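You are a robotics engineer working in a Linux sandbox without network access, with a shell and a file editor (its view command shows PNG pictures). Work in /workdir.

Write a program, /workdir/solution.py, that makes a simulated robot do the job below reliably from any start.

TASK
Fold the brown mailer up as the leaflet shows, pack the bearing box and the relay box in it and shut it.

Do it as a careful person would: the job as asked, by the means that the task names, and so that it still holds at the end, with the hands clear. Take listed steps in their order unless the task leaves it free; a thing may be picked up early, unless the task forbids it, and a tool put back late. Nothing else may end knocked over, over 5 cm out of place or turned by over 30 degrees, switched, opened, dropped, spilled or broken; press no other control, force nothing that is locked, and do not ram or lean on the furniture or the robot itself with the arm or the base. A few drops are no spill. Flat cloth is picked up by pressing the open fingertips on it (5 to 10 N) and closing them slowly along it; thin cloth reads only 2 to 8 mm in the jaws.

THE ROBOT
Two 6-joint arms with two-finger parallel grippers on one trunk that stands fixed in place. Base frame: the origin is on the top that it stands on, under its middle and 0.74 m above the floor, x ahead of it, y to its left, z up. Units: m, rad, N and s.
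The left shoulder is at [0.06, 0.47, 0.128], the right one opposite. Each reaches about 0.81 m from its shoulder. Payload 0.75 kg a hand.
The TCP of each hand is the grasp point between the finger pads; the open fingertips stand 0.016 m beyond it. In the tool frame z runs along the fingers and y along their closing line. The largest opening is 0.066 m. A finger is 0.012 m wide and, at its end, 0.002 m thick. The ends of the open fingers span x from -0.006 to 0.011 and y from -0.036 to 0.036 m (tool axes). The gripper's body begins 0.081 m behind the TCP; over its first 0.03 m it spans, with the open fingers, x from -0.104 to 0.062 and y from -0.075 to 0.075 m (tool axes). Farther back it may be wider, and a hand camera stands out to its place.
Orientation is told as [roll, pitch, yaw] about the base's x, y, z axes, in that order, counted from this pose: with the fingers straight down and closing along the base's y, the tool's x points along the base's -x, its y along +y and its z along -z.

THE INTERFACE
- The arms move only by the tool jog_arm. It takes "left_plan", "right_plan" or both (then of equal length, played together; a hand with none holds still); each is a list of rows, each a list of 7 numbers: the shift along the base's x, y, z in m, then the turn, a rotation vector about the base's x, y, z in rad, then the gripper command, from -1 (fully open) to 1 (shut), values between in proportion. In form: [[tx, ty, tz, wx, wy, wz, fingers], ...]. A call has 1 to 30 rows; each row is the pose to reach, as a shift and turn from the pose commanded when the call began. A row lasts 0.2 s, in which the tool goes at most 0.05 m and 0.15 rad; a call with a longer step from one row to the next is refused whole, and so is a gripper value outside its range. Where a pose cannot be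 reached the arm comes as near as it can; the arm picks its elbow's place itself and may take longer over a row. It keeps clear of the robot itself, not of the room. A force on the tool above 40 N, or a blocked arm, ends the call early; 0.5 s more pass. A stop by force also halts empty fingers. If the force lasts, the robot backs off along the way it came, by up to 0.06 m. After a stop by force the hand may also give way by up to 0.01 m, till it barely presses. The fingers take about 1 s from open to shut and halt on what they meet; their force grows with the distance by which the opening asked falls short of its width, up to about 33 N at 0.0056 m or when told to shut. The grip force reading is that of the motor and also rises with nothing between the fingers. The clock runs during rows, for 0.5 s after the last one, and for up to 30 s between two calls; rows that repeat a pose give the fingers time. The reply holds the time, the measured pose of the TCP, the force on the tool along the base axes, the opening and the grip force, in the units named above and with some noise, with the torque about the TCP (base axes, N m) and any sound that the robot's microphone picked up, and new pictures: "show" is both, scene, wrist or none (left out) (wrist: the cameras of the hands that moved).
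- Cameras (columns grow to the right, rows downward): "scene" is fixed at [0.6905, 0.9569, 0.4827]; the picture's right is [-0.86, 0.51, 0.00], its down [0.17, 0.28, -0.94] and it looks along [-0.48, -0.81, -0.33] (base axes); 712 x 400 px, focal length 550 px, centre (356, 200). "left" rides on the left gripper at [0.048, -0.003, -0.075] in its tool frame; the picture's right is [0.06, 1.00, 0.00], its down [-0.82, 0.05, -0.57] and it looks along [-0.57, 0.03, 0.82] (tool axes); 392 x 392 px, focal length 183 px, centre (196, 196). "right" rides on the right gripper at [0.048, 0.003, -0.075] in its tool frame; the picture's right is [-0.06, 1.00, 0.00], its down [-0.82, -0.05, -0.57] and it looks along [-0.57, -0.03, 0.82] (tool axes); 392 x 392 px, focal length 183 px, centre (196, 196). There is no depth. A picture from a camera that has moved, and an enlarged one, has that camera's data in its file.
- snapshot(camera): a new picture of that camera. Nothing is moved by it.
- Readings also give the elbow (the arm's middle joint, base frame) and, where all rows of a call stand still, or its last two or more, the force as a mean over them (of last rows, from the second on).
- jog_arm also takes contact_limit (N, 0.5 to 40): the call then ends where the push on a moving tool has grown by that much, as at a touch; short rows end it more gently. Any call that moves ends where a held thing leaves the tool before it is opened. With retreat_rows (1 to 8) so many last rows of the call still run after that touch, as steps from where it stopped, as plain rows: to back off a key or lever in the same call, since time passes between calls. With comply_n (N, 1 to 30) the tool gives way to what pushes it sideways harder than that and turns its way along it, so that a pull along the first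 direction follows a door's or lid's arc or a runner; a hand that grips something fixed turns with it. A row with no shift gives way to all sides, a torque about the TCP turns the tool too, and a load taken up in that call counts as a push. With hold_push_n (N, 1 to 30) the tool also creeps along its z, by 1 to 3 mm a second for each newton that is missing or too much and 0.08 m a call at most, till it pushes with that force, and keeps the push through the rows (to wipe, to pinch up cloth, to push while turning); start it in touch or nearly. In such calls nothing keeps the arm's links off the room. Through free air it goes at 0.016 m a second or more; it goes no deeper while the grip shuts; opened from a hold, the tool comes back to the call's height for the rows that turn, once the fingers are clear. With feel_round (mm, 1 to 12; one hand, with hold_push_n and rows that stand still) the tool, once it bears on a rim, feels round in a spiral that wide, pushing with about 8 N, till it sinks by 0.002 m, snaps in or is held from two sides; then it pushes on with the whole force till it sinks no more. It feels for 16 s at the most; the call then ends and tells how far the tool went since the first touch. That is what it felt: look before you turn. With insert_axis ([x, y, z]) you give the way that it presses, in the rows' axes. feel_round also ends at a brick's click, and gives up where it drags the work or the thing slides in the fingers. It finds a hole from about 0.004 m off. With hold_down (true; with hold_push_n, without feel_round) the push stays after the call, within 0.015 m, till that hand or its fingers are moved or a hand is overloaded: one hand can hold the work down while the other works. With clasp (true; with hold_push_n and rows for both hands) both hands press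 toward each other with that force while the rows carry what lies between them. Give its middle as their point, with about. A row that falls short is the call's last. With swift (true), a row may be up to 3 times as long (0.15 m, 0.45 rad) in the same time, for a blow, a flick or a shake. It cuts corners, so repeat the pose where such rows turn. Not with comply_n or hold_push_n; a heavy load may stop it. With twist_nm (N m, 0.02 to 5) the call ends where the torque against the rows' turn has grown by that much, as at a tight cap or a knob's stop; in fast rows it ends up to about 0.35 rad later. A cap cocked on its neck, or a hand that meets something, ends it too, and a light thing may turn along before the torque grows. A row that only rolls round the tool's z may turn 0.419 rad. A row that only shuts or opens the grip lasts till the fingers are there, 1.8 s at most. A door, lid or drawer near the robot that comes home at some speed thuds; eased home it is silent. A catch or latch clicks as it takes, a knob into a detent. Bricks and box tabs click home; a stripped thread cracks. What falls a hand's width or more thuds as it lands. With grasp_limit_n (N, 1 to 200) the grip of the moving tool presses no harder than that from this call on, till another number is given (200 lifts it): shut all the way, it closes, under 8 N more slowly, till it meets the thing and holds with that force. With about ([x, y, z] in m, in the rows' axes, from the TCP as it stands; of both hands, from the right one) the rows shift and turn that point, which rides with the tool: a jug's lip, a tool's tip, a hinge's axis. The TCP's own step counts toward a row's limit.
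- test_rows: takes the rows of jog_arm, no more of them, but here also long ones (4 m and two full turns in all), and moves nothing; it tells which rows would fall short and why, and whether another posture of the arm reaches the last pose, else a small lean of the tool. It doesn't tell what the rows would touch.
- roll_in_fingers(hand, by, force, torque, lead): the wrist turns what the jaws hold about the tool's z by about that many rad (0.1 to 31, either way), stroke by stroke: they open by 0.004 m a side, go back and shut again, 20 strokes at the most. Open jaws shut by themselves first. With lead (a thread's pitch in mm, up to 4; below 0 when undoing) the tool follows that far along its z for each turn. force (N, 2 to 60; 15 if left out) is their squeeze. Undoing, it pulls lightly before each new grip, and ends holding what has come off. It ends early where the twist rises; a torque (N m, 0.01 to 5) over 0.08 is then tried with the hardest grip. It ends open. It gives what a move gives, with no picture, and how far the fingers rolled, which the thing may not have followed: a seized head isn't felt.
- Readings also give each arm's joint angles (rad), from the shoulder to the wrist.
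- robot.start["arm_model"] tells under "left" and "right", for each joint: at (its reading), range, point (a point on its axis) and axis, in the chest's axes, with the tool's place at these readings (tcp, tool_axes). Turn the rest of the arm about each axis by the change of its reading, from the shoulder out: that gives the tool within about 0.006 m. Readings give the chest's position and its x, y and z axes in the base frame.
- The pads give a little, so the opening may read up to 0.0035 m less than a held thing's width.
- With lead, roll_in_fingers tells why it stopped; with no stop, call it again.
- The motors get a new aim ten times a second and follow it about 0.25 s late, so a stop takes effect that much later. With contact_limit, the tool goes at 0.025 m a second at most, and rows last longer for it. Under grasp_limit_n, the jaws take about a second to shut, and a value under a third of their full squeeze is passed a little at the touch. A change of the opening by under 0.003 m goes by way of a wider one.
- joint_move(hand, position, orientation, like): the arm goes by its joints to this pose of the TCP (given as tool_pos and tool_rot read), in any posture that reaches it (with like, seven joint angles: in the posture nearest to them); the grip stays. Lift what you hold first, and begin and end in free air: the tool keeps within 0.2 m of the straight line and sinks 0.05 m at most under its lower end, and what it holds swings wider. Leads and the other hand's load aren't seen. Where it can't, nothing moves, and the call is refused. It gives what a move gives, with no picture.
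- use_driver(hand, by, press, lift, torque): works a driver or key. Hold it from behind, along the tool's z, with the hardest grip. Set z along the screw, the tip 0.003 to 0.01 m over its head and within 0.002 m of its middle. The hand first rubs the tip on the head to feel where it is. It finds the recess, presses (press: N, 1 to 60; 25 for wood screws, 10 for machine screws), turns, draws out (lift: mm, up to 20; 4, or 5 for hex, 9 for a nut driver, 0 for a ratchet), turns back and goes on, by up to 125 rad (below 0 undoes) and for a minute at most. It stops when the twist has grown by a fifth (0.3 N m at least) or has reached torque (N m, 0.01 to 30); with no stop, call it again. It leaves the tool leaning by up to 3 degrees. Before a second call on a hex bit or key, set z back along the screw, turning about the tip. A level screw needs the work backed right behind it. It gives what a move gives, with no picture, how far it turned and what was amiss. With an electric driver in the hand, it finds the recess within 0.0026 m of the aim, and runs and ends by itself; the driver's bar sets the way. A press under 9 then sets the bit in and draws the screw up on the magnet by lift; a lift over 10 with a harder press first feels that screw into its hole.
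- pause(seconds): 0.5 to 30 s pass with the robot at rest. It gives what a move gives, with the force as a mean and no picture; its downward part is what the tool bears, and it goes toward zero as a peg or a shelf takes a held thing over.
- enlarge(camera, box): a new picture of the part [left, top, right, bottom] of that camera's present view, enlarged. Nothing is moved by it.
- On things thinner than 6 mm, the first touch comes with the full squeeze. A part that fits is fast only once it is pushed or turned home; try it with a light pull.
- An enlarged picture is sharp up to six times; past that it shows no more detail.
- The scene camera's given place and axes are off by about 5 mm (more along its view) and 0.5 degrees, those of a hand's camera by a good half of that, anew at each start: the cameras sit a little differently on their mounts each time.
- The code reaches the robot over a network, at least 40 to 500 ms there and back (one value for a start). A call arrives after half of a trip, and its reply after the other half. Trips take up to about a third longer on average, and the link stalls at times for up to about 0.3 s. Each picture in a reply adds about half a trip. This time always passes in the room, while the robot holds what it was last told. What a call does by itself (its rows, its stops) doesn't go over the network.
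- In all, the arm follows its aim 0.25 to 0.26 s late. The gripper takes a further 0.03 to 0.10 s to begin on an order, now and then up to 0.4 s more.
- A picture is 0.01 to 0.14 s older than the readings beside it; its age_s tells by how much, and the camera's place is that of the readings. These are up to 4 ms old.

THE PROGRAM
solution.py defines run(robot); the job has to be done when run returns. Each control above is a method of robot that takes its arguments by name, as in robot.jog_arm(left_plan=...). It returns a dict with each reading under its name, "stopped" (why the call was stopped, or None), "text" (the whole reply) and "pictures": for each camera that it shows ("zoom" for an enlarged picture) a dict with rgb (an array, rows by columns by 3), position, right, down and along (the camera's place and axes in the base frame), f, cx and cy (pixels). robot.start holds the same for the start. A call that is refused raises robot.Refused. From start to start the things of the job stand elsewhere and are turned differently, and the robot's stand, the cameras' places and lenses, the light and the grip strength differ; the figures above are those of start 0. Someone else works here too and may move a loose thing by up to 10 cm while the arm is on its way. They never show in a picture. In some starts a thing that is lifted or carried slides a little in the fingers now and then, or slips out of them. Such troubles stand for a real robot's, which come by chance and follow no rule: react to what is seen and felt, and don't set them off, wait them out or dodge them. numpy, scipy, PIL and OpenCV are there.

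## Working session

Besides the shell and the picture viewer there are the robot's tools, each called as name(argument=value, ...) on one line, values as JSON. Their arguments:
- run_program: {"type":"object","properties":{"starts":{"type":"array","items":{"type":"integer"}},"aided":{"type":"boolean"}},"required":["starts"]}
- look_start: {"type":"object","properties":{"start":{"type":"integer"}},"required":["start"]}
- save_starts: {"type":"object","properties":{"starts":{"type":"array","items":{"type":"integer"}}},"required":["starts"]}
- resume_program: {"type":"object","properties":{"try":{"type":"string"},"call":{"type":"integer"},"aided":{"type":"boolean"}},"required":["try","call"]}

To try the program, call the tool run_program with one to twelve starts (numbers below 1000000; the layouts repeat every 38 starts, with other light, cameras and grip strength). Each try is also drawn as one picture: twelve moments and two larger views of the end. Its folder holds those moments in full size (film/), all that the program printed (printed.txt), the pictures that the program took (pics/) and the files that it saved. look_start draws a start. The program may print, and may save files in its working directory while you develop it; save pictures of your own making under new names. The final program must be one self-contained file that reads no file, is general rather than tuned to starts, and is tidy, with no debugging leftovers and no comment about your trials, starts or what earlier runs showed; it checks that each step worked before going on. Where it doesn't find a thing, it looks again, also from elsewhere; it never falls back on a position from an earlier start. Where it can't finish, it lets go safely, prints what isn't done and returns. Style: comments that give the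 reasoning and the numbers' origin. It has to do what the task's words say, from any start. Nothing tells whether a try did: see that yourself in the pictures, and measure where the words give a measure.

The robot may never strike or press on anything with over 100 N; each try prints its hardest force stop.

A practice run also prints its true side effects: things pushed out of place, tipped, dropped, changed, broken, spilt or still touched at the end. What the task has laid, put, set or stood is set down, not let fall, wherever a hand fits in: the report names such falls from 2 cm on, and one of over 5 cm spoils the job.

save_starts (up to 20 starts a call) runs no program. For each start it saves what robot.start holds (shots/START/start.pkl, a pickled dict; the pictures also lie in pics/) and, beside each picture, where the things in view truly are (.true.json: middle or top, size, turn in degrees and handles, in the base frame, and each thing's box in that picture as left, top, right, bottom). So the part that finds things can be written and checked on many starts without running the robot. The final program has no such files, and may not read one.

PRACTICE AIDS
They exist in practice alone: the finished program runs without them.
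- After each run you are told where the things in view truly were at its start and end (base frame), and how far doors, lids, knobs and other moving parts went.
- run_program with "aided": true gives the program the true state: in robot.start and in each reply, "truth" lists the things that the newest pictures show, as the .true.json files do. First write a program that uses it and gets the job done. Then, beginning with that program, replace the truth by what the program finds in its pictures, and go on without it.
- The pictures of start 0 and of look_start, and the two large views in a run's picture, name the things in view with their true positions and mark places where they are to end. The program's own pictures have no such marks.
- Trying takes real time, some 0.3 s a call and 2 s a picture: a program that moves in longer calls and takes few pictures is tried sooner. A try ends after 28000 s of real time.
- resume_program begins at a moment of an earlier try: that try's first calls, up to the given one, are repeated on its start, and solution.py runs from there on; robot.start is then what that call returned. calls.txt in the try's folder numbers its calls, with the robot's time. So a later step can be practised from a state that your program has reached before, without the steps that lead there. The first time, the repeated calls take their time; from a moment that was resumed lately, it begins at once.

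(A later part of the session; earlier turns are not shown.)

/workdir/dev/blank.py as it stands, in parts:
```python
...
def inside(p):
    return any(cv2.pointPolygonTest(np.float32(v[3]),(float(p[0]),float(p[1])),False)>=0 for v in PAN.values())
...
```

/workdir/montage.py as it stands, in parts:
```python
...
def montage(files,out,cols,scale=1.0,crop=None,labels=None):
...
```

run_program(starts=[20,21,22,23,24,25,26,27])

```text
start 20: the program ran to its end; ended at 903 s after 451 calls; force stops 0; side effects: none; picture: runs/081_start20/film.png
truly, at the start (base frame, m): brown mailer middle [0.216, -0.036, 0.002], turned 57.0 degrees; bearing box middle [0.035, -0.241, 0.008], turned -4.0 degrees; brown mailer inside top [0.212, -0.034, 0.003], turned 57.0 degrees; relay box middle [0.158, 0.249, 0.009], turned -54.0 degrees; brown mailer right inner wall middle [0.319, 0.121, 0.002], turned to 0.0 degrees (shut 90.0, open 0.0); brown mailer right wall top middle [0.302, 0.094, 0.002], turned to 0.0 degrees (shut 90.0, open 0.0); brown mailer right outer wall middle [0.283, 0.067, 0.002], turned to -0.0 degrees (shut 90.0, open 0.0); brown mailer right front ear middle [0.347, 0.014, 0.002], turned to -0.0 degrees (shut 90.0, open 0.0); brown mailer right back ear middle [0.21, 0.104, 0.002], turned to 0.0 degrees (shut 90.0, open 0.0); brown mailer left front ear middle [0.222, -0.176, 0.002], turned to -0.0 degrees (shut 90.0, open 0.0); brown mailer front wall middle [0.285, -0.081, 0.002], turned to 0.0 degrees (shut 90.0, open 0.0); brown mailer right lid wing middle [0.134, 0.142, 0.002], turned to 0.0 degrees (shut 90.0, open 0.0); brown mailer back wall middle [0.146, 0.01, 0.002], turned to -0.0 degrees (shut 90.0, open 0.0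); brown mailer left outer wall middle [0.148, -0.138, 0.002], turned to -0.0 degrees (shut 90.0, open 0.0); brown mailer left wall top middle [0.13, -0.166, 0.002], turned to 0.0 degrees (shut 90.0, open 0.0); brown mailer lid middle [0.078, 0.055, 0.002], turned to -0.0 degrees (shut 90.0, open 0.0)
truly, at the end (base frame, m): brown mailer middle [0.213, -0.006, 0.002], turned 86.0 degrees; brown mailer left wall top middle [0.207, -0.096, 0.06], turned to 93.8 degrees (shut 90.0, open 0.0); brown mailer right wall top middle [0.219, 0.084, 0.06], turned to 92.3 degrees (shut 90.0, open 0.0); brown mailer left outer wall middle [0.206, -0.099, 0.031], turned to 89.5 degrees (shut 90.0, open 0.0); brown mailer left lid wing middle [0.205, -0.086, 0.037], turned to 94.9 degrees (shut 90.0, open 0.0); brown mailer left inner wall middle [0.207, -0.092, 0.031], turned to 85.5 degrees (shut 90.0, open 0.0); brown mailer right outer wall middle [0.219, 0.087, 0.031], turned to 89.5 degrees (shut 90.0, open 0.0); brown mailer right lid wing middle [0.215, 0.074, 0.037], turned to 95.4 degrees (shut 90.0, open 0.0); brown mailer right inner wall middle [0.218, 0.08, 0.031], turned to 87.0 degrees (shut 90.0, open 0.0); brown mailer lid middle [0.21, -0.006, 0.059], turned to 92.7 degrees (shut 90.0, open 0.0); brown mailer tuck flap middle [0.263, -0.009, 0.031], turned to 86.7 degrees (shut 90.0, open 0.0); brown mailer front wall middle [0.266, -0.01, 0.031], turned to 91.2 degrees (shut 90.0, open 0.0); brown mailer back wall middle [0.158, -0.002, 0.031], turned to 89.4 degrees (shut 90.0, open 0.0); leaflet middle [-0.183, 0.07, 0.133], turned 85.0 degrees
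truly, parts that move: brown mailer right inner wall turns from 90 (shut) to 0 (open) degrees: 0 at the start, 0 to 109.6 on the way, 87 at the end; brown mailer right wall top turns from 90 (shut) to 0 (open) degrees: 0 at the start, 0 to 98.1 on the way, 92.3 at the end; brown mailer right outer wall turns from 90 (shut) to 0 (open) degrees: -0 at the start, -0.2 to 90.5 on the way, 89.5 at the end; brown mailer right front ear turns from 90 (shut) to 0 (open) degrees: -0 at the start, -27.7 to 157.7 on the way, 89.5 at the end; brown mailer right back ear turns from 90 (shut) to 0 (open) degrees: 0 at the start, 0 to 172 on the way, 89.5 at the end; brown mailer left front ear turns from 90 (shut) to 0 (open) degrees: -0 at the start, -27.7 to 157.9 on the way, 89.5 at the end; brown mailer front wall turns from 90 (shut) to 0 (open) degrees: 0 at the start, 0 to 147.9 on the way, 91.2 at the end; brown mailer right lid wing turns from 90 (shut) to 0 (open) degrees: 0 at the start, -0.3 to 172 on the way, 95.4 at the end
The mailer is folded, packed and shut.

start 21: the program ran to its end; ended at 780 s after 420 calls; force stops 0; side effects: none; picture: runs/081_start21/film.png
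truly, at the start (base frame, m): brown mailer middle [0.212, 0.045, 0.002], turned 83.0 degrees; bearing box middle [0.106, -0.31, 0.008], turned 97.0 degrees; brown mailer inside top [0.208, 0.046, 0.003], turned 83.0 degrees; relay box middle [0.11, 0.305, 0.009], turned 19.0 degrees; brown mailer left front ear middle [0.28, -0.078, 0.002], turned to -0.0 degrees (shut 90.0, open 0.0); brown mailer left outer wall middle [0.197, -0.077, 0.002], turned to -0.0 degrees (shut 90.0, open 0.0); brown mailer left wall top middle [0.193, -0.11, 0.002], turned to 0.0 degrees (shut 90.0, open 0.0); brown mailer left inner wall middle [0.189, -0.142, 0.002], turned to 0.0 degrees (shut 90.0, open 0.0); brown mailer front wall middle [0.295, 0.035, 0.002], turned to 0.0 degrees (shut 90.0, open 0.0); brown mailer right front ear middle [0.308, 0.148, 0.002], turned to -0.0 degrees (shut 90.0, open 0.0); brown mailer right wall top middle [0.231, 0.2, 0.002], turned to 0.0 degrees (shut 90.0, open 0.0); brown mailer right outer wall middle [0.227, 0.167, 0.002], turned to -0.0 degrees (shut 90.0, open 0.0); brown mailer right inner wall middle [0.235, 0.232, 0.002], turned to 0.0 degrees (shut 90.0, open 0.0); brown mailer left back ear middle [0.117, -0.058, 0.002], turned to 0.0 degrees (shut 90.0, open 0.0); brown mailer right back ear middle [0.145, 0.168, 0.002], turned to 0.0 degrees (shut 90.0, open 0.0); brown mailer back wall middle [0.129, 0.055, 0.002], turned to -0.0 degrees (shut 90.0, open 0.0)
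truly, at the end (base frame, m): brown mailer middle [0.204, -0.007, 0.002], turned 86.0 degrees; brown mailer left wall top middle [0.197, -0.097, 0.061], turned to 90.8 degrees (shut 90.0, open 0.0); brown mailer right wall top middle [0.21, 0.083, 0.06], turned to 93.1 degrees (shut 90.0, open 0.0); brown mailer left outer wall middle [0.196, -0.1, 0.031], turned to 89.5 degrees (shut 90.0, open 0.0); brown mailer left lid wing middle [0.195, -0.087, 0.037], turned to 94.4 degrees (shut 90.0, open 0.0); brown mailer left inner wall middle [0.197, -0.093, 0.031], turned to 88.5 degrees (shut 90.0, open 0.0); brown mailer right outer wall middle [0.211, 0.087, 0.031], turned to 89.5 degrees (shut 90.0, open 0.0); brown mailer right lid wing middle [0.207, 0.074, 0.037], turned to 94.3 degrees (shut 90.0, open 0.0); brown mailer right inner wall middle [0.21, 0.079, 0.031], turned to 86.2 degrees (shut 90.0, open 0.0); brown mailer lid middle [0.201, -0.007, 0.059], turned to 92.9 degrees (shut 90.0, open 0.0); brown mailer tuck flap middle [0.254, -0.011, 0.03], turned to 86.6 degrees (shut 90.0, open 0.0); brown mailer front wall middle [0.257, -0.011, 0.031], turned to 91.2 degrees (shut 90.0, open 0.0); brown mailer back wall middle [0.149, -0.003, 0.031], turned to 89.3 degrees (shut 90.0, open 0.0); leaflet middle [-0.199, 0.055, 0.133], turned 89.0 degrees
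truly, parts that move: brown mailer left front ear turns from 90 (shut) to 0 (open) degrees: -0 at the start, -32.8 to 159.5 on the way, 89.5 at the end; brown mailer left outer wall turns from 90 (shut) to 0 (open) degrees: -0 at the start, -0.2 to 90.6 on the way, 89.5 at the end; brown mailer left wall top turns from 90 (shut) to 0 (open) degrees: 0 at the start, 0 to 95.3 on the way, 90.8 at the end; brown mailer left inner wall turns from 90 (shut) to 0 (open) degrees: 0 at the start, 0 to 110.5 on the way, 88.5 at the end; brown mailer front wall turns from 90 (shut) to 0 (open) degrees: 0 at the start, 0 to 149.6 on the way, 91.2 at the end; brown mailer right front ear turns from 90 (shut) to 0 (open) degrees: -0 at the start, -32.8 to 158 on the way, 89.5 at the end; brown mailer right wall top turns from 90 (shut) to 0 (open) degrees: 0 at the start, 0 to 98.2 on the way, 93.1 at the end; brown mailer right outer wall turns from 90 (shut) to 0 (open) degrees: -0 at the start, -0.2 to 90.5 on the way, 89.5 at the end
The mailer is folded, packed and shut.

start 22: the program ran to its end; ended at 986 s after 491 calls; force stops 0; side effects: none; picture: runs/081_start22/film.png
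truly, at the start (base frame, m): brown mailer middle [0.297, 0.073, 0.002], turned 86.0 degrees; bearing box middle [0.1, -0.18, 0.008], turned 107.0 degrees; brown mailer inside top [0.293, 0.073, 0.003], turned 86.0 degrees; relay box middle [0.008, 0.225, 0.009], turned 177.0 degrees; brown mailer left front ear middle [0.37, -0.047, 0.002], turned to -0.0 degrees (shut 90.0, open 0.0); brown mailer left outer wall middle [0.287, -0.05, 0.002], turned to -0.0 degrees (shut 90.0, open 0.0); brown mailer left wall top middle [0.285, -0.083, 0.002], turned to 0.0 degrees (shut 90.0, open 0.0); brown mailer left inner wall middle [0.282, -0.115, 0.002], turned to 0.0 degrees (shut 90.0, open 0.0); brown mailer front wall middle [0.379, 0.066, 0.002], turned to 0.0 degrees (shut 90.0, open 0.0); brown mailer left back ear middle [0.206, -0.034, 0.002], turned to 0.0 degrees (shut 90.0, open 0.0); brown mailer right inner wall middle [0.311, 0.26, 0.002], turned to 0.0 degrees (shut 90.0, open 0.0); brown mailer right wall top middle [0.308, 0.228, 0.002], turned to 0.0 degrees (shut 90.0, open 0.0); brown mailer right outer wall middle [0.306, 0.195, 0.002], turned to -0.0 degrees (shut 90.0, open 0.0); brown mailer back wall middle [0.213, 0.079, 0.002], turned to -0.0 degrees (shut 90.0, open 0.0); brown mailer right front ear middle [0.387, 0.18, 0.002], turned to -0.0 degrees (shut 90.0, open 0.0); brown mailer right back ear middle [0.223, 0.192, 0.002], turned to 0.0 degrees (shut 90.0, open 0.0)
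truly, at the end (base frame, m): brown mailer middle [0.219, -0.002, 0.002], turned 87.0 degrees; brown mailer left wall top middle [0.214, -0.092, 0.06], turned to 93.2 degrees (shut 90.0, open 0.0); brown mailer right wall top middle [0.224, 0.088, 0.06], turned to 92.8 degrees (shut 90.0, open 0.0); brown mailer left outer wall middle [0.214, -0.096, 0.031], turned to 89.5 degrees (shut 90.0, open 0.0); brown mailer right outer wall middle [0.224, 0.091, 0.031], turned to 89.5 degrees (shut 90.0, open 0.0); brown mailer left lid wing middle [0.213, -0.082, 0.037], turned to 94.7 degrees (shut 90.0, open 0.0); brown mailer right lid wing middle [0.221, 0.078, 0.037], turned to 94.9 degrees (shut 90.0, open 0.0); brown mailer left inner wall middle [0.214, -0.088, 0.031], turned to 86.1 degrees (shut 90.0, open 0.0); brown mailer right inner wall middle [0.224, 0.084, 0.031], turned to 86.5 degrees (shut 90.0, open 0.0); brown mailer right front ear middle [0.254, 0.086, 0.029], turned to 89.5 degrees (shut 90.0, open 0.0); brown mailer lid middle [0.217, -0.002, 0.059], turned to 92.4 degrees (shut 90.0, open 0.0); brown mailer tuck flap middle [0.27, -0.005, 0.031], turned to 87.0 degrees (shut 90.0, open 0.0); brown mailer front wall middle [0.273, -0.005, 0.031], turned to 90.8 degrees (shut 90.0, open 0.0); brown mailer back wall middle [0.165, 0.001, 0.031], turned to 89.7 degrees (shut 90.0, open 0.0); leaflet middle [-0.165, 0.015, 0.133], turned 91.0 degrees
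truly, parts that move: brown mailer left front ear turns from 90 (shut) to 0 (open) degrees: -0 at the start, -28.2 to 158 on the way, 89.5 at the end; brown mailer left outer wall turns from 90 (shut) to 0 (open) degrees: -0 at the start, -0.2 to 91 on the way, 89.5 at the end; brown mailer left wall top turns from 90 (shut) to 0 (open) degrees: 0 at the start, 0 to 94.4 on the way, 93.2 at the end; brown mailer left inner wall turns from 90 (shut) to 0 (open) degrees: 0 at the start, 0 to 110.9 on the way, 86.1 at the end; brown mailer front wall turns from 90 (shut) to 0 (open) degrees: 0 at the start, 0 to 148.6 on the way, 90.8 at the end; brown mailer left back ear turns from 90 (shut) to 0 (open) degrees: 0 at the start, 0 to 172 on the way, 89.5 at the end; brown mailer right inner wall turns from 90 (shut) to 0 (open) degrees: 0 at the start, 0 to 109.1 on the way, 86.5 at the end; brown mailer right wall top turns from 90 (shut) to 0 (open) degrees: 0 at the start, 0 to 98 on the way, 92.8 at the end
The mailer is folded, packed and shut.

start 23: the program ran to its end; ended at 840 s after 434 calls; force stops 0; side effects: none; picture: runs/081_start23/film.png
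truly, at the start (base frame, m): brown mailer middle [0.192, -0.044, 0.002], turned 56.0 degrees; bearing box middle [0.135, -0.317, 0.008], turned -84.0 degrees; brown mailer inside top [0.188, -0.042, 0.003], turned 56.0 degrees; relay box middle [0.081, 0.229, 0.009], turned -3.0 degrees; brown mailer right front ear middle [0.323, 0.004, 0.002], turned to -0.0 degrees (shut 90.0, open 0.0); brown mailer right wall top middle [0.278, 0.085, 0.002], turned to 0.0 degrees (shut 90.0, open 0.0); brown mailer right inner wall middle [0.296, 0.112, 0.002], turned to 0.0 degrees (shut 90.0, open 0.0); brown mailer right outer wall middle [0.26, 0.058, 0.002], turned to -0.0 degrees (shut 90.0, open 0.0); brown mailer front wall middle [0.261, -0.091, 0.002], turned to 0.0 degrees (shut 90.0, open 0.0); brown mailer right back ear middle [0.187, 0.096, 0.002], turned to 0.0 degrees (shut 90.0, open 0.0); brown mailer back wall middle [0.122, 0.002, 0.002], turned to -0.0 degrees (shut 90.0, open 0.0); brown mailer right lid wing middle [0.112, 0.134, 0.002], turned to 0.0 degrees (shut 90.0, open 0.0); brown mailer left front ear middle [0.196, -0.184, 0.002], turned to -0.0 degrees (shut 90.0, open 0.0); brown mailer lid middle [0.054, 0.048, 0.002], turned to -0.0 degrees (shut 90.0, open 0.0); brown mailer left outer wall middle [0.123, -0.146, 0.002], turned to -0.0 degrees (shut 90.0, open 0.0); brown mailer left back ear middle [0.06, -0.093, 0.002], turned to 0.0 degrees (shut 90.0, open 0.0)
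truly, at the end (base frame, m): brown mailer left wall top middle [0.203, -0.095, 0.061], turned to 89.7 degrees (shut 90.0, open 0.0); brown mailer right wall top middle [0.237, 0.082, 0.061], turned to 90.5 degrees (shut 90.0, open 0.0); brown mailer left outer wall middle [0.203, -0.098, 0.031], turned to 89.5 degrees (shut 90.0, open 0.0); brown mailer left lid wing middle [0.203, -0.085, 0.037], turned to 94.2 degrees (shut 90.0, open 0.0); brown mailer left inner wall middle [0.204, -0.091, 0.032], turned to 89.7 degrees (shut 90.0, open 0.0); brown mailer right outer wall middle [0.238, 0.086, 0.031], turned to 89.5 degrees (shut 90.0, open 0.0); brown mailer right lid wing middle [0.233, 0.073, 0.037], turned to 94.2 degrees (shut 90.0, open 0.0); brown mailer right inner wall middle [0.237, 0.079, 0.032], turned to 88.8 degrees (shut 90.0, open 0.0); brown mailer lid middle [0.218, -0.006, 0.059], turned to 92.9 degrees (shut 90.0, open 0.0); brown mailer tuck flap middle [0.27, -0.016, 0.031], turned to 86.6 degrees (shut 90.0, open 0.0); brown mailer front wall middle [0.273, -0.016, 0.031], turned to 91.3 degrees (shut 90.0, open 0.0); brown mailer back wall middle [0.167, 0.004, 0.031], turned to 89.3 degrees (shut 90.0, open 0.0); leaflet middle [-0.179, -0.065, 0.133], turned 96.0 degrees
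truly, parts that move: brown mailer right front ear turns from 90 (shut) to 0 (open) degrees: -0 at the start, -27.7 to 157.5 on the way, 89.5 at the end; brown mailer right wall top turns from 90 (shut) to 0 (open) degrees: 0 at the start, 0 to 97.7 on the way, 90.5 at the end; brown mailer right inner wall turns from 90 (shut) to 0 (open) degrees: 0 at the start, 0 to 109.3 on the way, 88.8 at the end; brown mailer right outer wall turns from 90 (shut) to 0 (open) degrees: -0 at the start, -0.2 to 90.6 on the way, 89.5 at the end; brown mailer front wall turns from 90 (shut) to 0 (open) degrees: 0 at the start, 0 to 147.9 on the way, 91.3 at the end; brown mailer right back ear turns from 90 (shut) to 0 (open) degrees: 0 at the start, 0 to 172 on the way, 89.5 at the end; brown mailer back wall turns from 90 (shut) to 0 (open) degrees: -0 at the start, -0.1 to 92.6 on the way, 89.3 at the end; brown mailer right lid wing turns from 90 (shut) to 0 (open) degrees: 0 at the start, 0 to 172 on the way, 94.2 at the end
The mailer is folded, packed and shut.

start 24: the program ran to its end; ended at 875 s after 423 calls; force stops 0; side effects: none; picture: runs/081_start24/film.png
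truly, at the start (base frame, m): brown mailer middle [0.215, 0.056, 0.002], turned 81.0 degrees; bearing box middle [0.029, -0.282, 0.008], turned -16.0 degrees; brown mailer inside top [0.211, 0.057, 0.003], turned 81.0 degrees; relay box middle [0.172, 0.332, 0.009], turned 53.0 degrees; brown mailer front wall middle [0.297, 0.043, 0.002], turned to 0.0 degrees (shut 90.0, open 0.0); brown mailer left front ear middle [0.278, -0.069, 0.002], turned to -0.0 degrees (shut 90.0, open 0.0); brown mailer left outer wall middle [0.196, -0.065, 0.002], turned to -0.0 degrees (shut 90.0, open 0.0); brown mailer left wall top middle [0.191, -0.098, 0.002], turned to 0.0 degrees (shut 90.0, open 0.0); brown mailer right front ear middle [0.314, 0.156, 0.002], turned to -0.0 degrees (shut 90.0, open 0.0); brown mailer left inner wall middle [0.186, -0.129, 0.002], turned to 0.0 degrees (shut 90.0, open 0.0); brown mailer right inner wall middle [0.245, 0.242, 0.002], turned to 0.0 degrees (shut 90.0, open 0.0); brown mailer right wall top middle [0.24, 0.21, 0.002], turned to 0.0 degrees (shut 90.0, open 0.0); brown mailer right outer wall middle [0.235, 0.178, 0.002], turned to -0.0 degrees (shut 90.0, open 0.0); brown mailer left back ear middle [0.116, -0.043, 0.002], turned to 0.0 degrees (shut 90.0, open 0.0); brown mailer back wall middle [0.133, 0.07, 0.002], turned to -0.0 degrees (shut 90.0, open 0.0); brown mailer right back ear middle [0.152, 0.181, 0.002], turned to 0.0 degrees (shut 90.0, open 0.0)
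truly, at the end (base frame, m): brown mailer middle [0.209, -0.012, 0.002], turned 86.0 degrees; brown mailer left wall top middle [0.202, -0.102, 0.06], turned to 93.7 degrees (shut 90.0, open 0.0); brown mailer right wall top middle [0.215, 0.078, 0.061], turned to 88.5 degrees (shut 90.0, open 0.0); brown mailer left outer wall middle [0.202, -0.105, 0.031], turned to 89.5 degrees (shut 90.0, open 0.0); brown mailer left lid wing middle [0.2, -0.092, 0.037], turned to 93.5 degrees (shut 90.0, open 0.0); brown mailer left inner wall middle [0.202, -0.098, 0.031], turned to 85.6 degrees (shut 90.0, open 0.0); brown mailer right outer wall middle [0.215, 0.082, 0.031], turned to 89.5 degrees (shut 90.0, open 0.0); brown mailer right lid wing middle [0.212, 0.068, 0.037], turned to 94.9 degrees (shut 90.0, open 0.0); brown mailer right inner wall middle [0.215, 0.074, 0.032], turned to 90.8 degrees (shut 90.0, open 0.0); brown mailer lid middle [0.206, -0.012, 0.059], turned to 92.8 degrees (shut 90.0, open 0.0); brown mailer tuck flap middle [0.259, -0.015, 0.031], turned to 86.7 degrees (shut 90.0, open 0.0); brown mailer front wall middle [0.262, -0.016, 0.031], turned to 91.3 degrees (shut 90.0, open 0.0); brown mailer back wall middle [0.154, -0.008, 0.031], turned to 89.3 degrees (shut 90.0, open 0.0); leaflet middle [-0.195, 0.062, 0.133], turned 83.0 degrees
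truly, parts that move: brown mailer front wall turns from 90 (shut) to 0 (open) degrees: 0 at the start, 0 to 150 on the way, 91.3 at the end; brown mailer left front ear turns from 90 (shut) to 0 (open) degrees: -0 at the start, -34.7 to 157.6 on the way, 89.5 at the end; brown mailer left outer wall turns from 90 (shut) to 0 (open) degrees: -0 at the start, -0.2 to 90.6 on the way, 89.5 at the end; brown mailer left wall top turns from 90 (shut) to 0 (open) degrees: 0 at the start, 0 to 95 on the way, 93.7 at the end; brown mailer right front ear turns from 90 (shut) to 0 (open) degrees: -0 at the start, -34.7 to 158.6 on the way, 89.5 at the end; brown mailer left inner wall turns from 90 (shut) to 0 (open) degrees: 0 at the start, 0 to 111 on the way, 85.6 at the end; brown mailer right inner wall turns from 90 (shut) to 0 (open) degrees: 0 at the start, 0 to 109.1 on the way, 90.8 at the end; brown mailer right wall top turns from 90 (shut) to 0 (open) degrees: 0 at the start, 0 to 98.1 on the way, 88.5 at the end
The mailer is folded, packed and shut.

start 25: the program ran to its end; ended at 930 s after 468 calls; force stops 0; side effects: none; picture: runs/081_start25/film.png
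truly, at the start (base frame, m): brown mailer middle [0.185, -0.019, 0.002], turned 66.0 degrees; bearing box middle [0.007, -0.283, 0.008], turned 90.0 degrees; brown mailer inside top [0.181, -0.017, 0.003], turned 66.0 degrees; relay box middle [0.091, 0.326, 0.009], turned -11.0 degrees; brown mailer right inner wall middle [0.26, 0.154, 0.002], turned to 0.0 degrees (shut 90.0, open 0.0); brown mailer right wall top middle [0.247, 0.124, 0.002], turned to 0.0 degrees (shut 90.0, open 0.0); brown mailer right front ear middle [0.305, 0.052, 0.002], turned to -0.0 degrees (shut 90.0, open 0.0); brown mailer left front ear middle [0.214, -0.156, 0.002], turned to -0.0 degrees (shut 90.0, open 0.0); brown mailer right outer wall middle [0.234, 0.094, 0.002], turned to -0.0 degrees (shut 90.0, open 0.0); brown mailer front wall middle [0.261, -0.052, 0.002], turned to 0.0 degrees (shut 90.0, open 0.0); brown mailer right back ear middle [0.155, 0.118, 0.002], turned to 0.0 degrees (shut 90.0, open 0.0); brown mailer left outer wall middle [0.135, -0.131, 0.002], turned to -0.0 degrees (shut 90.0, open 0.0); brown mailer left wall top middle [0.122, -0.162, 0.002], turned to 0.0 degrees (shut 90.0, open 0.0); brown mailer left inner wall middle [0.109, -0.191, 0.002], turned to 0.0 degrees (shut 90.0, open 0.0); brown mailer right lid wing middle [0.074, 0.143, 0.002], turned to 0.0 degrees (shut 90.0, open 0.0); brown mailer back wall middle [0.108, 0.015, 0.002], turned to -0.0 degrees (shut 90.0, open 0.0)
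truly, at the end (base frame, m): brown mailer middle [0.207, -0.002, 0.002], turned 87.0 degrees; brown mailer left wall top middle [0.202, -0.093, 0.06], turned to 93.1 degrees (shut 90.0, open 0.0); brown mailer right wall top middle [0.211, 0.088, 0.061], turned to 88.4 degrees (shut 90.0, open 0.0); brown mailer left outer wall middle [0.202, -0.096, 0.031], turned to 89.5 degrees (shut 90.0, open 0.0); brown mailer left lid wing middle [0.2, -0.082, 0.037], turned to 94.7 degrees (shut 90.0, open 0.0); brown mailer left inner wall middle [0.202, -0.089, 0.031], turned to 86.2 degrees (shut 90.0, open 0.0); brown mailer right outer wall middle [0.212, 0.091, 0.031], turned to 89.5 degrees (shut 90.0, open 0.0); brown mailer right lid wing middle [0.208, 0.078, 0.037], turned to 95.1 degrees (shut 90.0, open 0.0); brown mailer right inner wall middle [0.211, 0.084, 0.032], turned to 90.9 degrees (shut 90.0, open 0.0); brown mailer lid middle [0.204, -0.002, 0.059], turned to 92.7 degrees (shut 90.0, open 0.0); brown mailer tuck flap middle [0.257, -0.005, 0.031], turned to 86.7 degrees (shut 90.0, open 0.0); brown mailer front wall middle [0.26, -0.005, 0.031], turned to 91.2 degrees (shut 90.0, open 0.0); brown mailer back wall middle [0.152, 0.0, 0.031], turned to 89.4 degrees (shut 90.0, open 0.0); leaflet middle [-0.184, 0.02, 0.133], turned 86.0 degrees
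truly, parts that move: brown mailer right inner wall turns from 90 (shut) to 0 (open) degrees: 0 at the start, 0 to 111.2 on the way, 90.9 at the end; brown mailer right wall top turns from 90 (shut) to 0 (open) degrees: 0 at the start, 0 to 97.9 on the way, 88.4 at the end; brown mailer right front ear turns from 90 (shut) to 0 (open) degrees: -0 at the start, -27.8 to 156.8 on the way, 89.5 at the end; brown mailer left front ear turns from 90 (shut) to 0 (open) degrees: -0 at the start, -27.8 to 157.2 on the way, 89.5 at the end; brown mailer right outer wall turns from 90 (shut) to 0 (open) degrees: -0 at the start, -0.3 to 90.6 on the way, 89.5 at the end; brown mailer front wall turns from 90 (shut) to 0 (open) degrees: 0 at the start, 0 to 148.2 on the way, 91.2 at the end; brown mailer right back ear turns from 90 (shut) to 0 (open) degrees: 0 at the start, 0 to 172 on the way, 89.5 at the end; brown mailer left outer wall turns from 90 (shut) to 0 (open) degrees: -0 at the start, -0.2 to 90.5 on the way, 89.5 at the end
The mailer is folded, packed and shut.

start 26: the program ran to its end; ended at 889 s after 420 calls; force stops 0; side effects: none; picture: runs/081_start26/film.png
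truly, at the start (base frame, m): brown mailer middle [0.211, 0.042, 0.002], turned 89.0 degrees; bearing box middle [0.14, -0.274, 0.008], turned -66.0 degrees; brown mailer inside top [0.207, 0.043, 0.003], turned 89.0 degrees; relay box middle [0.047, 0.273, 0.009], turned 128.0 degrees; brown mailer left front ear middle [0.291, -0.072, 0.002], turned to -0.0 degrees (shut 90.0, open 0.0); brown mailer left wall top middle [0.209, -0.113, 0.002], turned to 0.0 degrees (shut 90.0, open 0.0); brown mailer left outer wall middle [0.209, -0.081, 0.002], turned to -0.0 degrees (shut 90.0, open 0.0); brown mailer right front ear middle [0.294, 0.155, 0.002], turned to -0.0 degrees (shut 90.0, open 0.0); brown mailer left inner wall middle [0.208, -0.146, 0.002], turned to 0.0 degrees (shut 90.0, open 0.0); brown mailer right outer wall middle [0.212, 0.165, 0.002], turned to -0.0 degrees (shut 90.0, open 0.0); brown mailer right wall top middle [0.213, 0.198, 0.002], turned to 0.0 degrees (shut 90.0, open 0.0); brown mailer front wall middle [0.294, 0.041, 0.002], turned to 0.0 degrees (shut 90.0, open 0.0); brown mailer right inner wall middle [0.213, 0.231, 0.002], turned to 0.0 degrees (shut 90.0, open 0.0); brown mailer left back ear middle [0.127, -0.07, 0.002], turned to 0.0 degrees (shut 90.0, open 0.0); brown mailer right back ear middle [0.13, 0.157, 0.002], turned to 0.0 degrees (shut 90.0, open 0.0); brown mailer back wall middle [0.127, 0.044, 0.002], turned to -0.0 degrees (shut 90.0, open 0.0)
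truly, at the end (base frame, m): brown mailer left wall top middle [0.198, -0.092, 0.06], turned to 93.3 degrees (shut 90.0, open 0.0); brown mailer right wall top middle [0.21, 0.088, 0.06], turned to 92.7 degrees (shut 90.0, open 0.0); brown mailer left outer wall middle [0.198, -0.095, 0.031], turned to 89.5 degrees (shut 90.0, open 0.0); brown mailer left lid wing middle [0.196, -0.082, 0.037], turned to 94.8 degrees (shut 90.0, open 0.0); brown mailer right outer wall middle [0.21, 0.092, 0.031], turned to 89.5 degrees (shut 90.0, open 0.0); brown mailer left inner wall middle [0.199, -0.088, 0.031], turned to 86.0 degrees (shut 90.0, open 0.0); brown mailer right lid wing middle [0.206, 0.078, 0.037], turned to 94.8 degrees (shut 90.0, open 0.0); brown mailer right inner wall middle [0.209, 0.084, 0.031], turned to 86.6 degrees (shut 90.0, open 0.0); brown mailer lid middle [0.202, -0.002, 0.059], turned to 92.9 degrees (shut 90.0, open 0.0); brown mailer tuck flap middle [0.254, -0.005, 0.031], turned to 86.6 degrees (shut 90.0, open 0.0); brown mailer front wall middle [0.257, -0.005, 0.031], turned to 91.3 degrees (shut 90.0, open 0.0); brown mailer back wall middle [0.15, 0.002, 0.031], turned to 89.3 degrees (shut 90.0, open 0.0); leaflet middle [-0.203, -0.041, 0.133], turned 97.0 degrees
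truly, parts that move: brown mailer left front ear turns from 90 (shut) to 0 (open) degrees: -0 at the start, -33.1 to 157.2 on the way, 89.5 at the end; brown mailer left wall top turns from 90 (shut) to 0 (open) degrees: 0 at the start, 0 to 95.5 on the way, 93.3 at the end; brown mailer left outer wall turns from 90 (shut) to 0 (open) degrees: -0 at the start, -0.2 to 90.6 on the way, 89.5 at the end; brown mailer right front ear turns from 90 (shut) to 0 (open) degrees: -0 at the start, -33.1 to 157.1 on the way, 89.5 at the end; brown mailer left inner wall turns from 90 (shut) to 0 (open) degrees: 0 at the start, 0 to 102.3 on the way, 86 at the end; brown mailer right outer wall turns from 90 (shut) to 0 (open) degrees: -0 at the start, -0.2 to 90.5 on the way, 89.5 at the end; brown mailer right wall top turns from 90 (shut) to 0 (open) degrees: 0 at the start, 0 to 98.2 on the way, 92.7 at the end; brown mailer front wall turns from 90 (shut) to 0 (open) degrees: 0 at the start, 0 to 149.7 on the way, 91.3 at the end
The mailer is folded, packed and shut.

start 27: the program ran to its end; ended at 831 s after 428 calls; force stops 0; side effects: none; picture: runs/081_start27/film.png
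truly, at the start (base frame, m): brown mailer middle [0.266, 0.057, 0.002], turned 100.0 degrees; bearing box middle [0.11, -0.208, 0.008], turned 150.0 degrees; brown mailer inside top [0.263, 0.056, 0.003], turned 100.0 degrees; relay box middle [0.05, 0.243, 0.009], turned 49.0 degrees; brown mailer left wall top middle [0.292, -0.097, 0.002], turned to 0.0 degrees (shut 90.0, open 0.0); brown mailer left front ear middle [0.366, -0.041, 0.002], turned to -0.0 degrees (shut 90.0, open 0.0); brown mailer left inner wall middle [0.298, -0.128, 0.002], turned to 0.0 degrees (shut 90.0, open 0.0); brown mailer left outer wall middle [0.287, -0.064, 0.002], turned to -0.0 degrees (shut 90.0, open 0.0); brown mailer left back ear middle [0.204, -0.069, 0.002], turned to 0.0 degrees (shut 90.0, open 0.0); brown mailer front wall middle [0.349, 0.071, 0.002], turned to 0.0 degrees (shut 90.0, open 0.0); brown mailer right front ear middle [0.328, 0.183, 0.002], turned to -0.0 degrees (shut 90.0, open 0.0); brown mailer right inner wall middle [0.235, 0.243, 0.002], turned to 0.0 degrees (shut 90.0, open 0.0); brown mailer back wall middle [0.184, 0.043, 0.002], turned to -0.0 degrees (shut 90.0, open 0.0); brown mailer right wall top middle [0.24, 0.211, 0.002], turned to 0.0 degrees (shut 90.0, open 0.0); brown mailer right outer wall middle [0.246, 0.178, 0.002], turned to -0.0 degrees (shut 90.0, open 0.0); brown mailer left lid wing middle [0.12, -0.073, 0.002], turned to 0.0 degrees (shut 90.0, open 0.0)
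truly, at the end (base frame, m): brown mailer left wall top middle [0.204, -0.1, 0.06], turned to 93.8 degrees (shut 90.0, open 0.0); brown mailer right wall top middle [0.217, 0.08, 0.06], turned to 92.2 degrees (shut 90.0, open 0.0); brown mailer left outer wall middle [0.204, -0.104, 0.031], turned to 89.5 degrees (shut 90.0, open 0.0); brown mailer left lid wing middle [0.203, -0.09, 0.037], turned to 94.7 degrees (shut 90.0, open 0.0); brown mailer left inner wall middle [0.205, -0.096, 0.031], turned to 85.5 degrees (shut 90.0, open 0.0); brown mailer right outer wall middle [0.217, 0.083, 0.031], turned to 89.5 degrees (shut 90.0, open 0.0); brown mailer right lid wing middle [0.215, 0.07, 0.037], turned to 94.6 degrees (shut 90.0, open 0.0); brown mailer right inner wall middle [0.217, 0.076, 0.031], turned to 87.1 degrees (shut 90.0, open 0.0); brown mailer lid middle [0.209, -0.01, 0.059], turned to 91.9 degrees (shut 90.0, open 0.0); brown mailer tuck flap middle [0.261, -0.014, 0.031], turned to 87.6 degrees (shut 90.0, open 0.0); brown mailer front wall middle [0.264, -0.014, 0.031], turned to 90.3 degrees (shut 90.0, open 0.0); brown mailer back wall middle [0.157, -0.007, 0.031], turned to 90.2 degrees (shut 90.0, open 0.0); leaflet middle [-0.173, 0.091, 0.133], turned 93.0 degrees
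truly, parts that move: brown mailer left wall top turns from 90 (shut) to 0 (open) degrees: 0 at the start, 0 to 94.8 on the way, 93.8 at the end; brown mailer left front ear turns from 90 (shut) to 0 (open) degrees: -0 at the start, -27.8 to 158 on the way, 89.5 at the end; brown mailer left inner wall turns from 90 (shut) to 0 (open) degrees: 0 at the start, 0 to 110.6 on the way, 85.5 at the end; brown mailer left outer wall turns from 90 (shut) to 0 (open) degrees: -0 at the start, -0.2 to 90.8 on the way, 89.5 at the end; brown mailer left back ear turns from 90 (shut) to 0 (open) degrees: 0 at the start, 0 to 172 on the way, 89.5 at the end; brown mailer front wall turns from 90 (shut) to 0 (open) degrees: 0 at the start, 0 to 148.4 on the way, 90.3 at the end; brown mailer right front ear turns from 90 (shut) to 0 (open) degrees: -0 at the start, -27.8 to 157.6 on the way, 89.5 at the end; brown mailer right inner wall turns from 90 (shut) to 0 (open) degrees: 0 at the start, 0 to 110 on the way, 87.1 at the end
The mailer is folded, packed and shut.
```

```bash
cd /workdir && cmp solution.py dev/sol_081.py && ls runs | tail -12 && ls runs/081_start20 runs/081_start20/film && ls runs/081_start20/pics | tail -40 && cat runs/081_start20/printed.txt && cat montage.py
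```

```text
077_start92
078_start87
079_start87
080_start87
081_start20
081_start21
081_start22
081_start23
081_start24
081_start25
081_start26
081_start27
runs/081_start20:
calls.txt
film
film.png
pics
printed.txt
solution.py

runs/081_start20/film:
00_0s.png
01_42s.png
02_70s.png
03_109s.png
04_137s.png
05_212s.png
06_275s.png
07_382s.png
08_474s.png
09_656s.png
10_769s.png
11_903s.png
433_right.json
433_right.png
434_zoom.json
434_zoom.png
440_left.json
440_left.png
441_zoom.json
441_zoom.png
449_left.json
449_left.png
450_zoom.json
450_zoom.png
456_left.json
456_left.png
457_zoom.json
457_zoom.png
465_left.json
465_left.png
466_zoom.json
466_zoom.png
475_left.json
475_left.png
476_zoom.json
476_zoom.png
484_left.json
484_left.png
485_zoom.json
485_zoom.png
489_left.json
489_left.png
490_right.json
490_right.png
491_zoom.json
491_zoom.png
498_left.json
498_left.png
499_right.json
499_right.png
500_zoom.json
500_zoom.png
The mailer is folded, packed and shut.
import sys
from PIL import Image, ImageDraw
def montage(files,out,cols,scale=1.0,crop=None,labels=None):
    ims=[Image.open(f).convert('RGB') for f in files]
    if crop: ims=[i.crop(crop) for i in ims]
    ims=[i.resize((int(i.width*scale),int(i.height*scale)),Image.LANCZOS) for i in ims]
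    w=max(i.width for i in ims);h=max(i.height for i in ims)
    rows=(len(ims)+cols-1)//cols
    M=Image.new('RGB',(w*cols,h*rows))
    d=ImageDraw.Draw(M)
    for k,i in enumerate(ims):
        M.paste(i,((k%cols)*w,(k//cols)*h))
        d.text(((k%cols)*w+3,(k//cols)*h+3),labels[k] if labels else '/'.join(files[k].split('/')[-3:]),fill=(255,255,0))
    M.save(out)
if __name__=='__main__':
    montage(sys.argv[4:],sys.argv[1],int(sys.argv[2]),float(sys.argv[3]))
```

```bash
cd /workdir && python3 montage.py /tmp/m081.png 2 1.0 runs/081_start2*/film/10_*.png && python3 -c "
from PIL import Image
print(Image.open('/tmp/m081.png').size)"
```

```text
(1280, 1600)
```

View /tmp/m081.png

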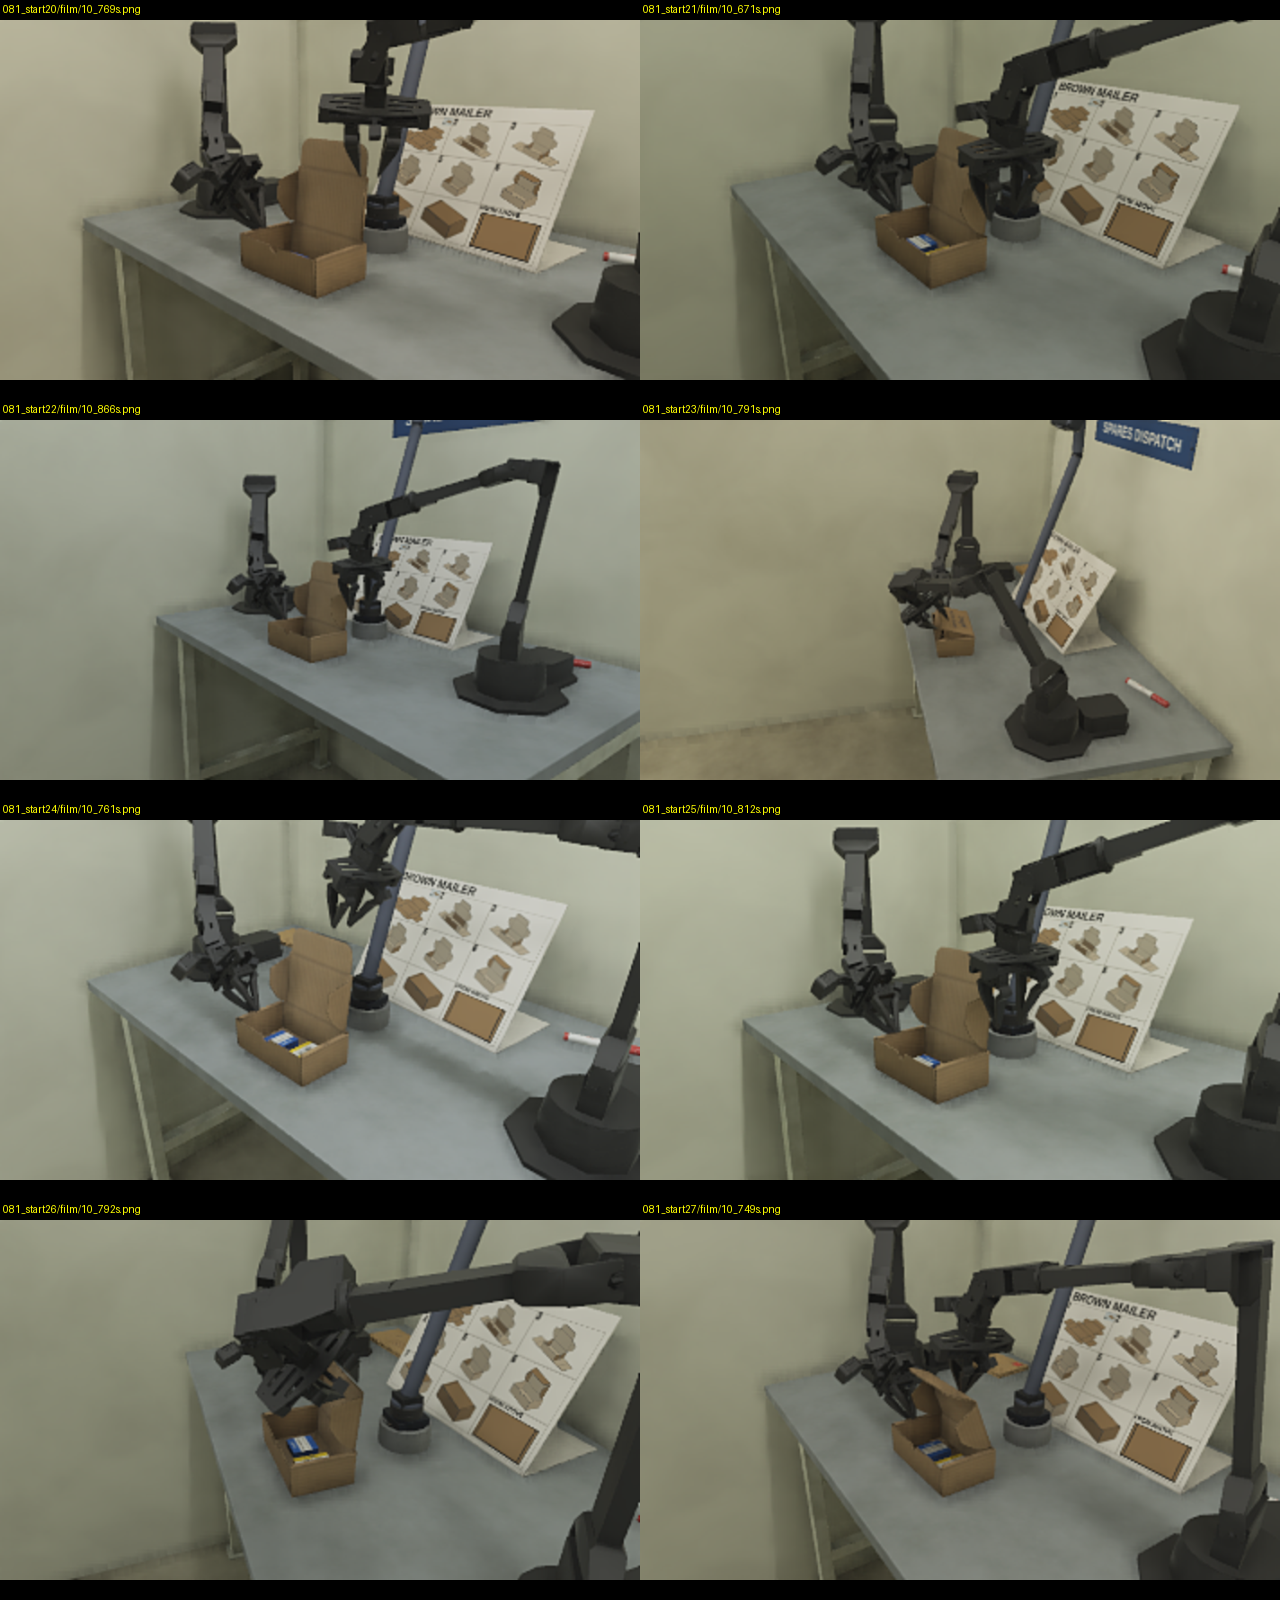

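```bash
cd /workdir && cat > dev/inside.py <<'E'
"""For each try: the last hand-camera picture that shows both a blue and a yellow patch."""
import sys,glob,cv2,numpy as np
sys.path.insert(0,'/workdir')
from montage import montage
out=[]
for d in sorted(glob.glob('/workdir/runs/%s_start*'%sys.argv[1])):
    fs=sorted(glob.glob(d+'/pics/*_left.png')+glob.glob(d+'/pics/*_right.png'))
    fs=fs[int(len(fs)*.55):]
    best=[]
    for f in fs:
        h=cv2.cvtColor(cv2.imread(f),cv2.COLOR_BGR2HSV)
        b=((h[...,0]>100)&(h[...,0]<125)&(h[...,1]>110)&(h[...,2]>40))
        y=((h[...,0]>21)&(h[...,0]<35)&(h[...,1]>150)&(h[...,2]>110))
        best.append((min(b.sum(),y.sum()),f))
    ok=[f for s,f in best if s>60]
    out.append(ok[-1] if ok else max(best)[1])
montage(out,'/tmp/inside.png',4,1.0)
print(out)
E
python3 dev/inside.py 081
```

```text
['/workdir/runs/081_start20/pics/465_left.png', '/workdir/runs/081_start21/pics/430_left.png', '/workdir/runs/081_start22/pics/507_left.png', '/workdir/runs/081_start23/pics/445_left.png', '/workdir/runs/081_start24/pics/436_left.png', '/workdir/runs/081_start25/pics/482_left.png', '/workdir/runs/081_start26/pics/434_left.png', '/workdir/runs/081_start27/pics/440_left.png']
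```

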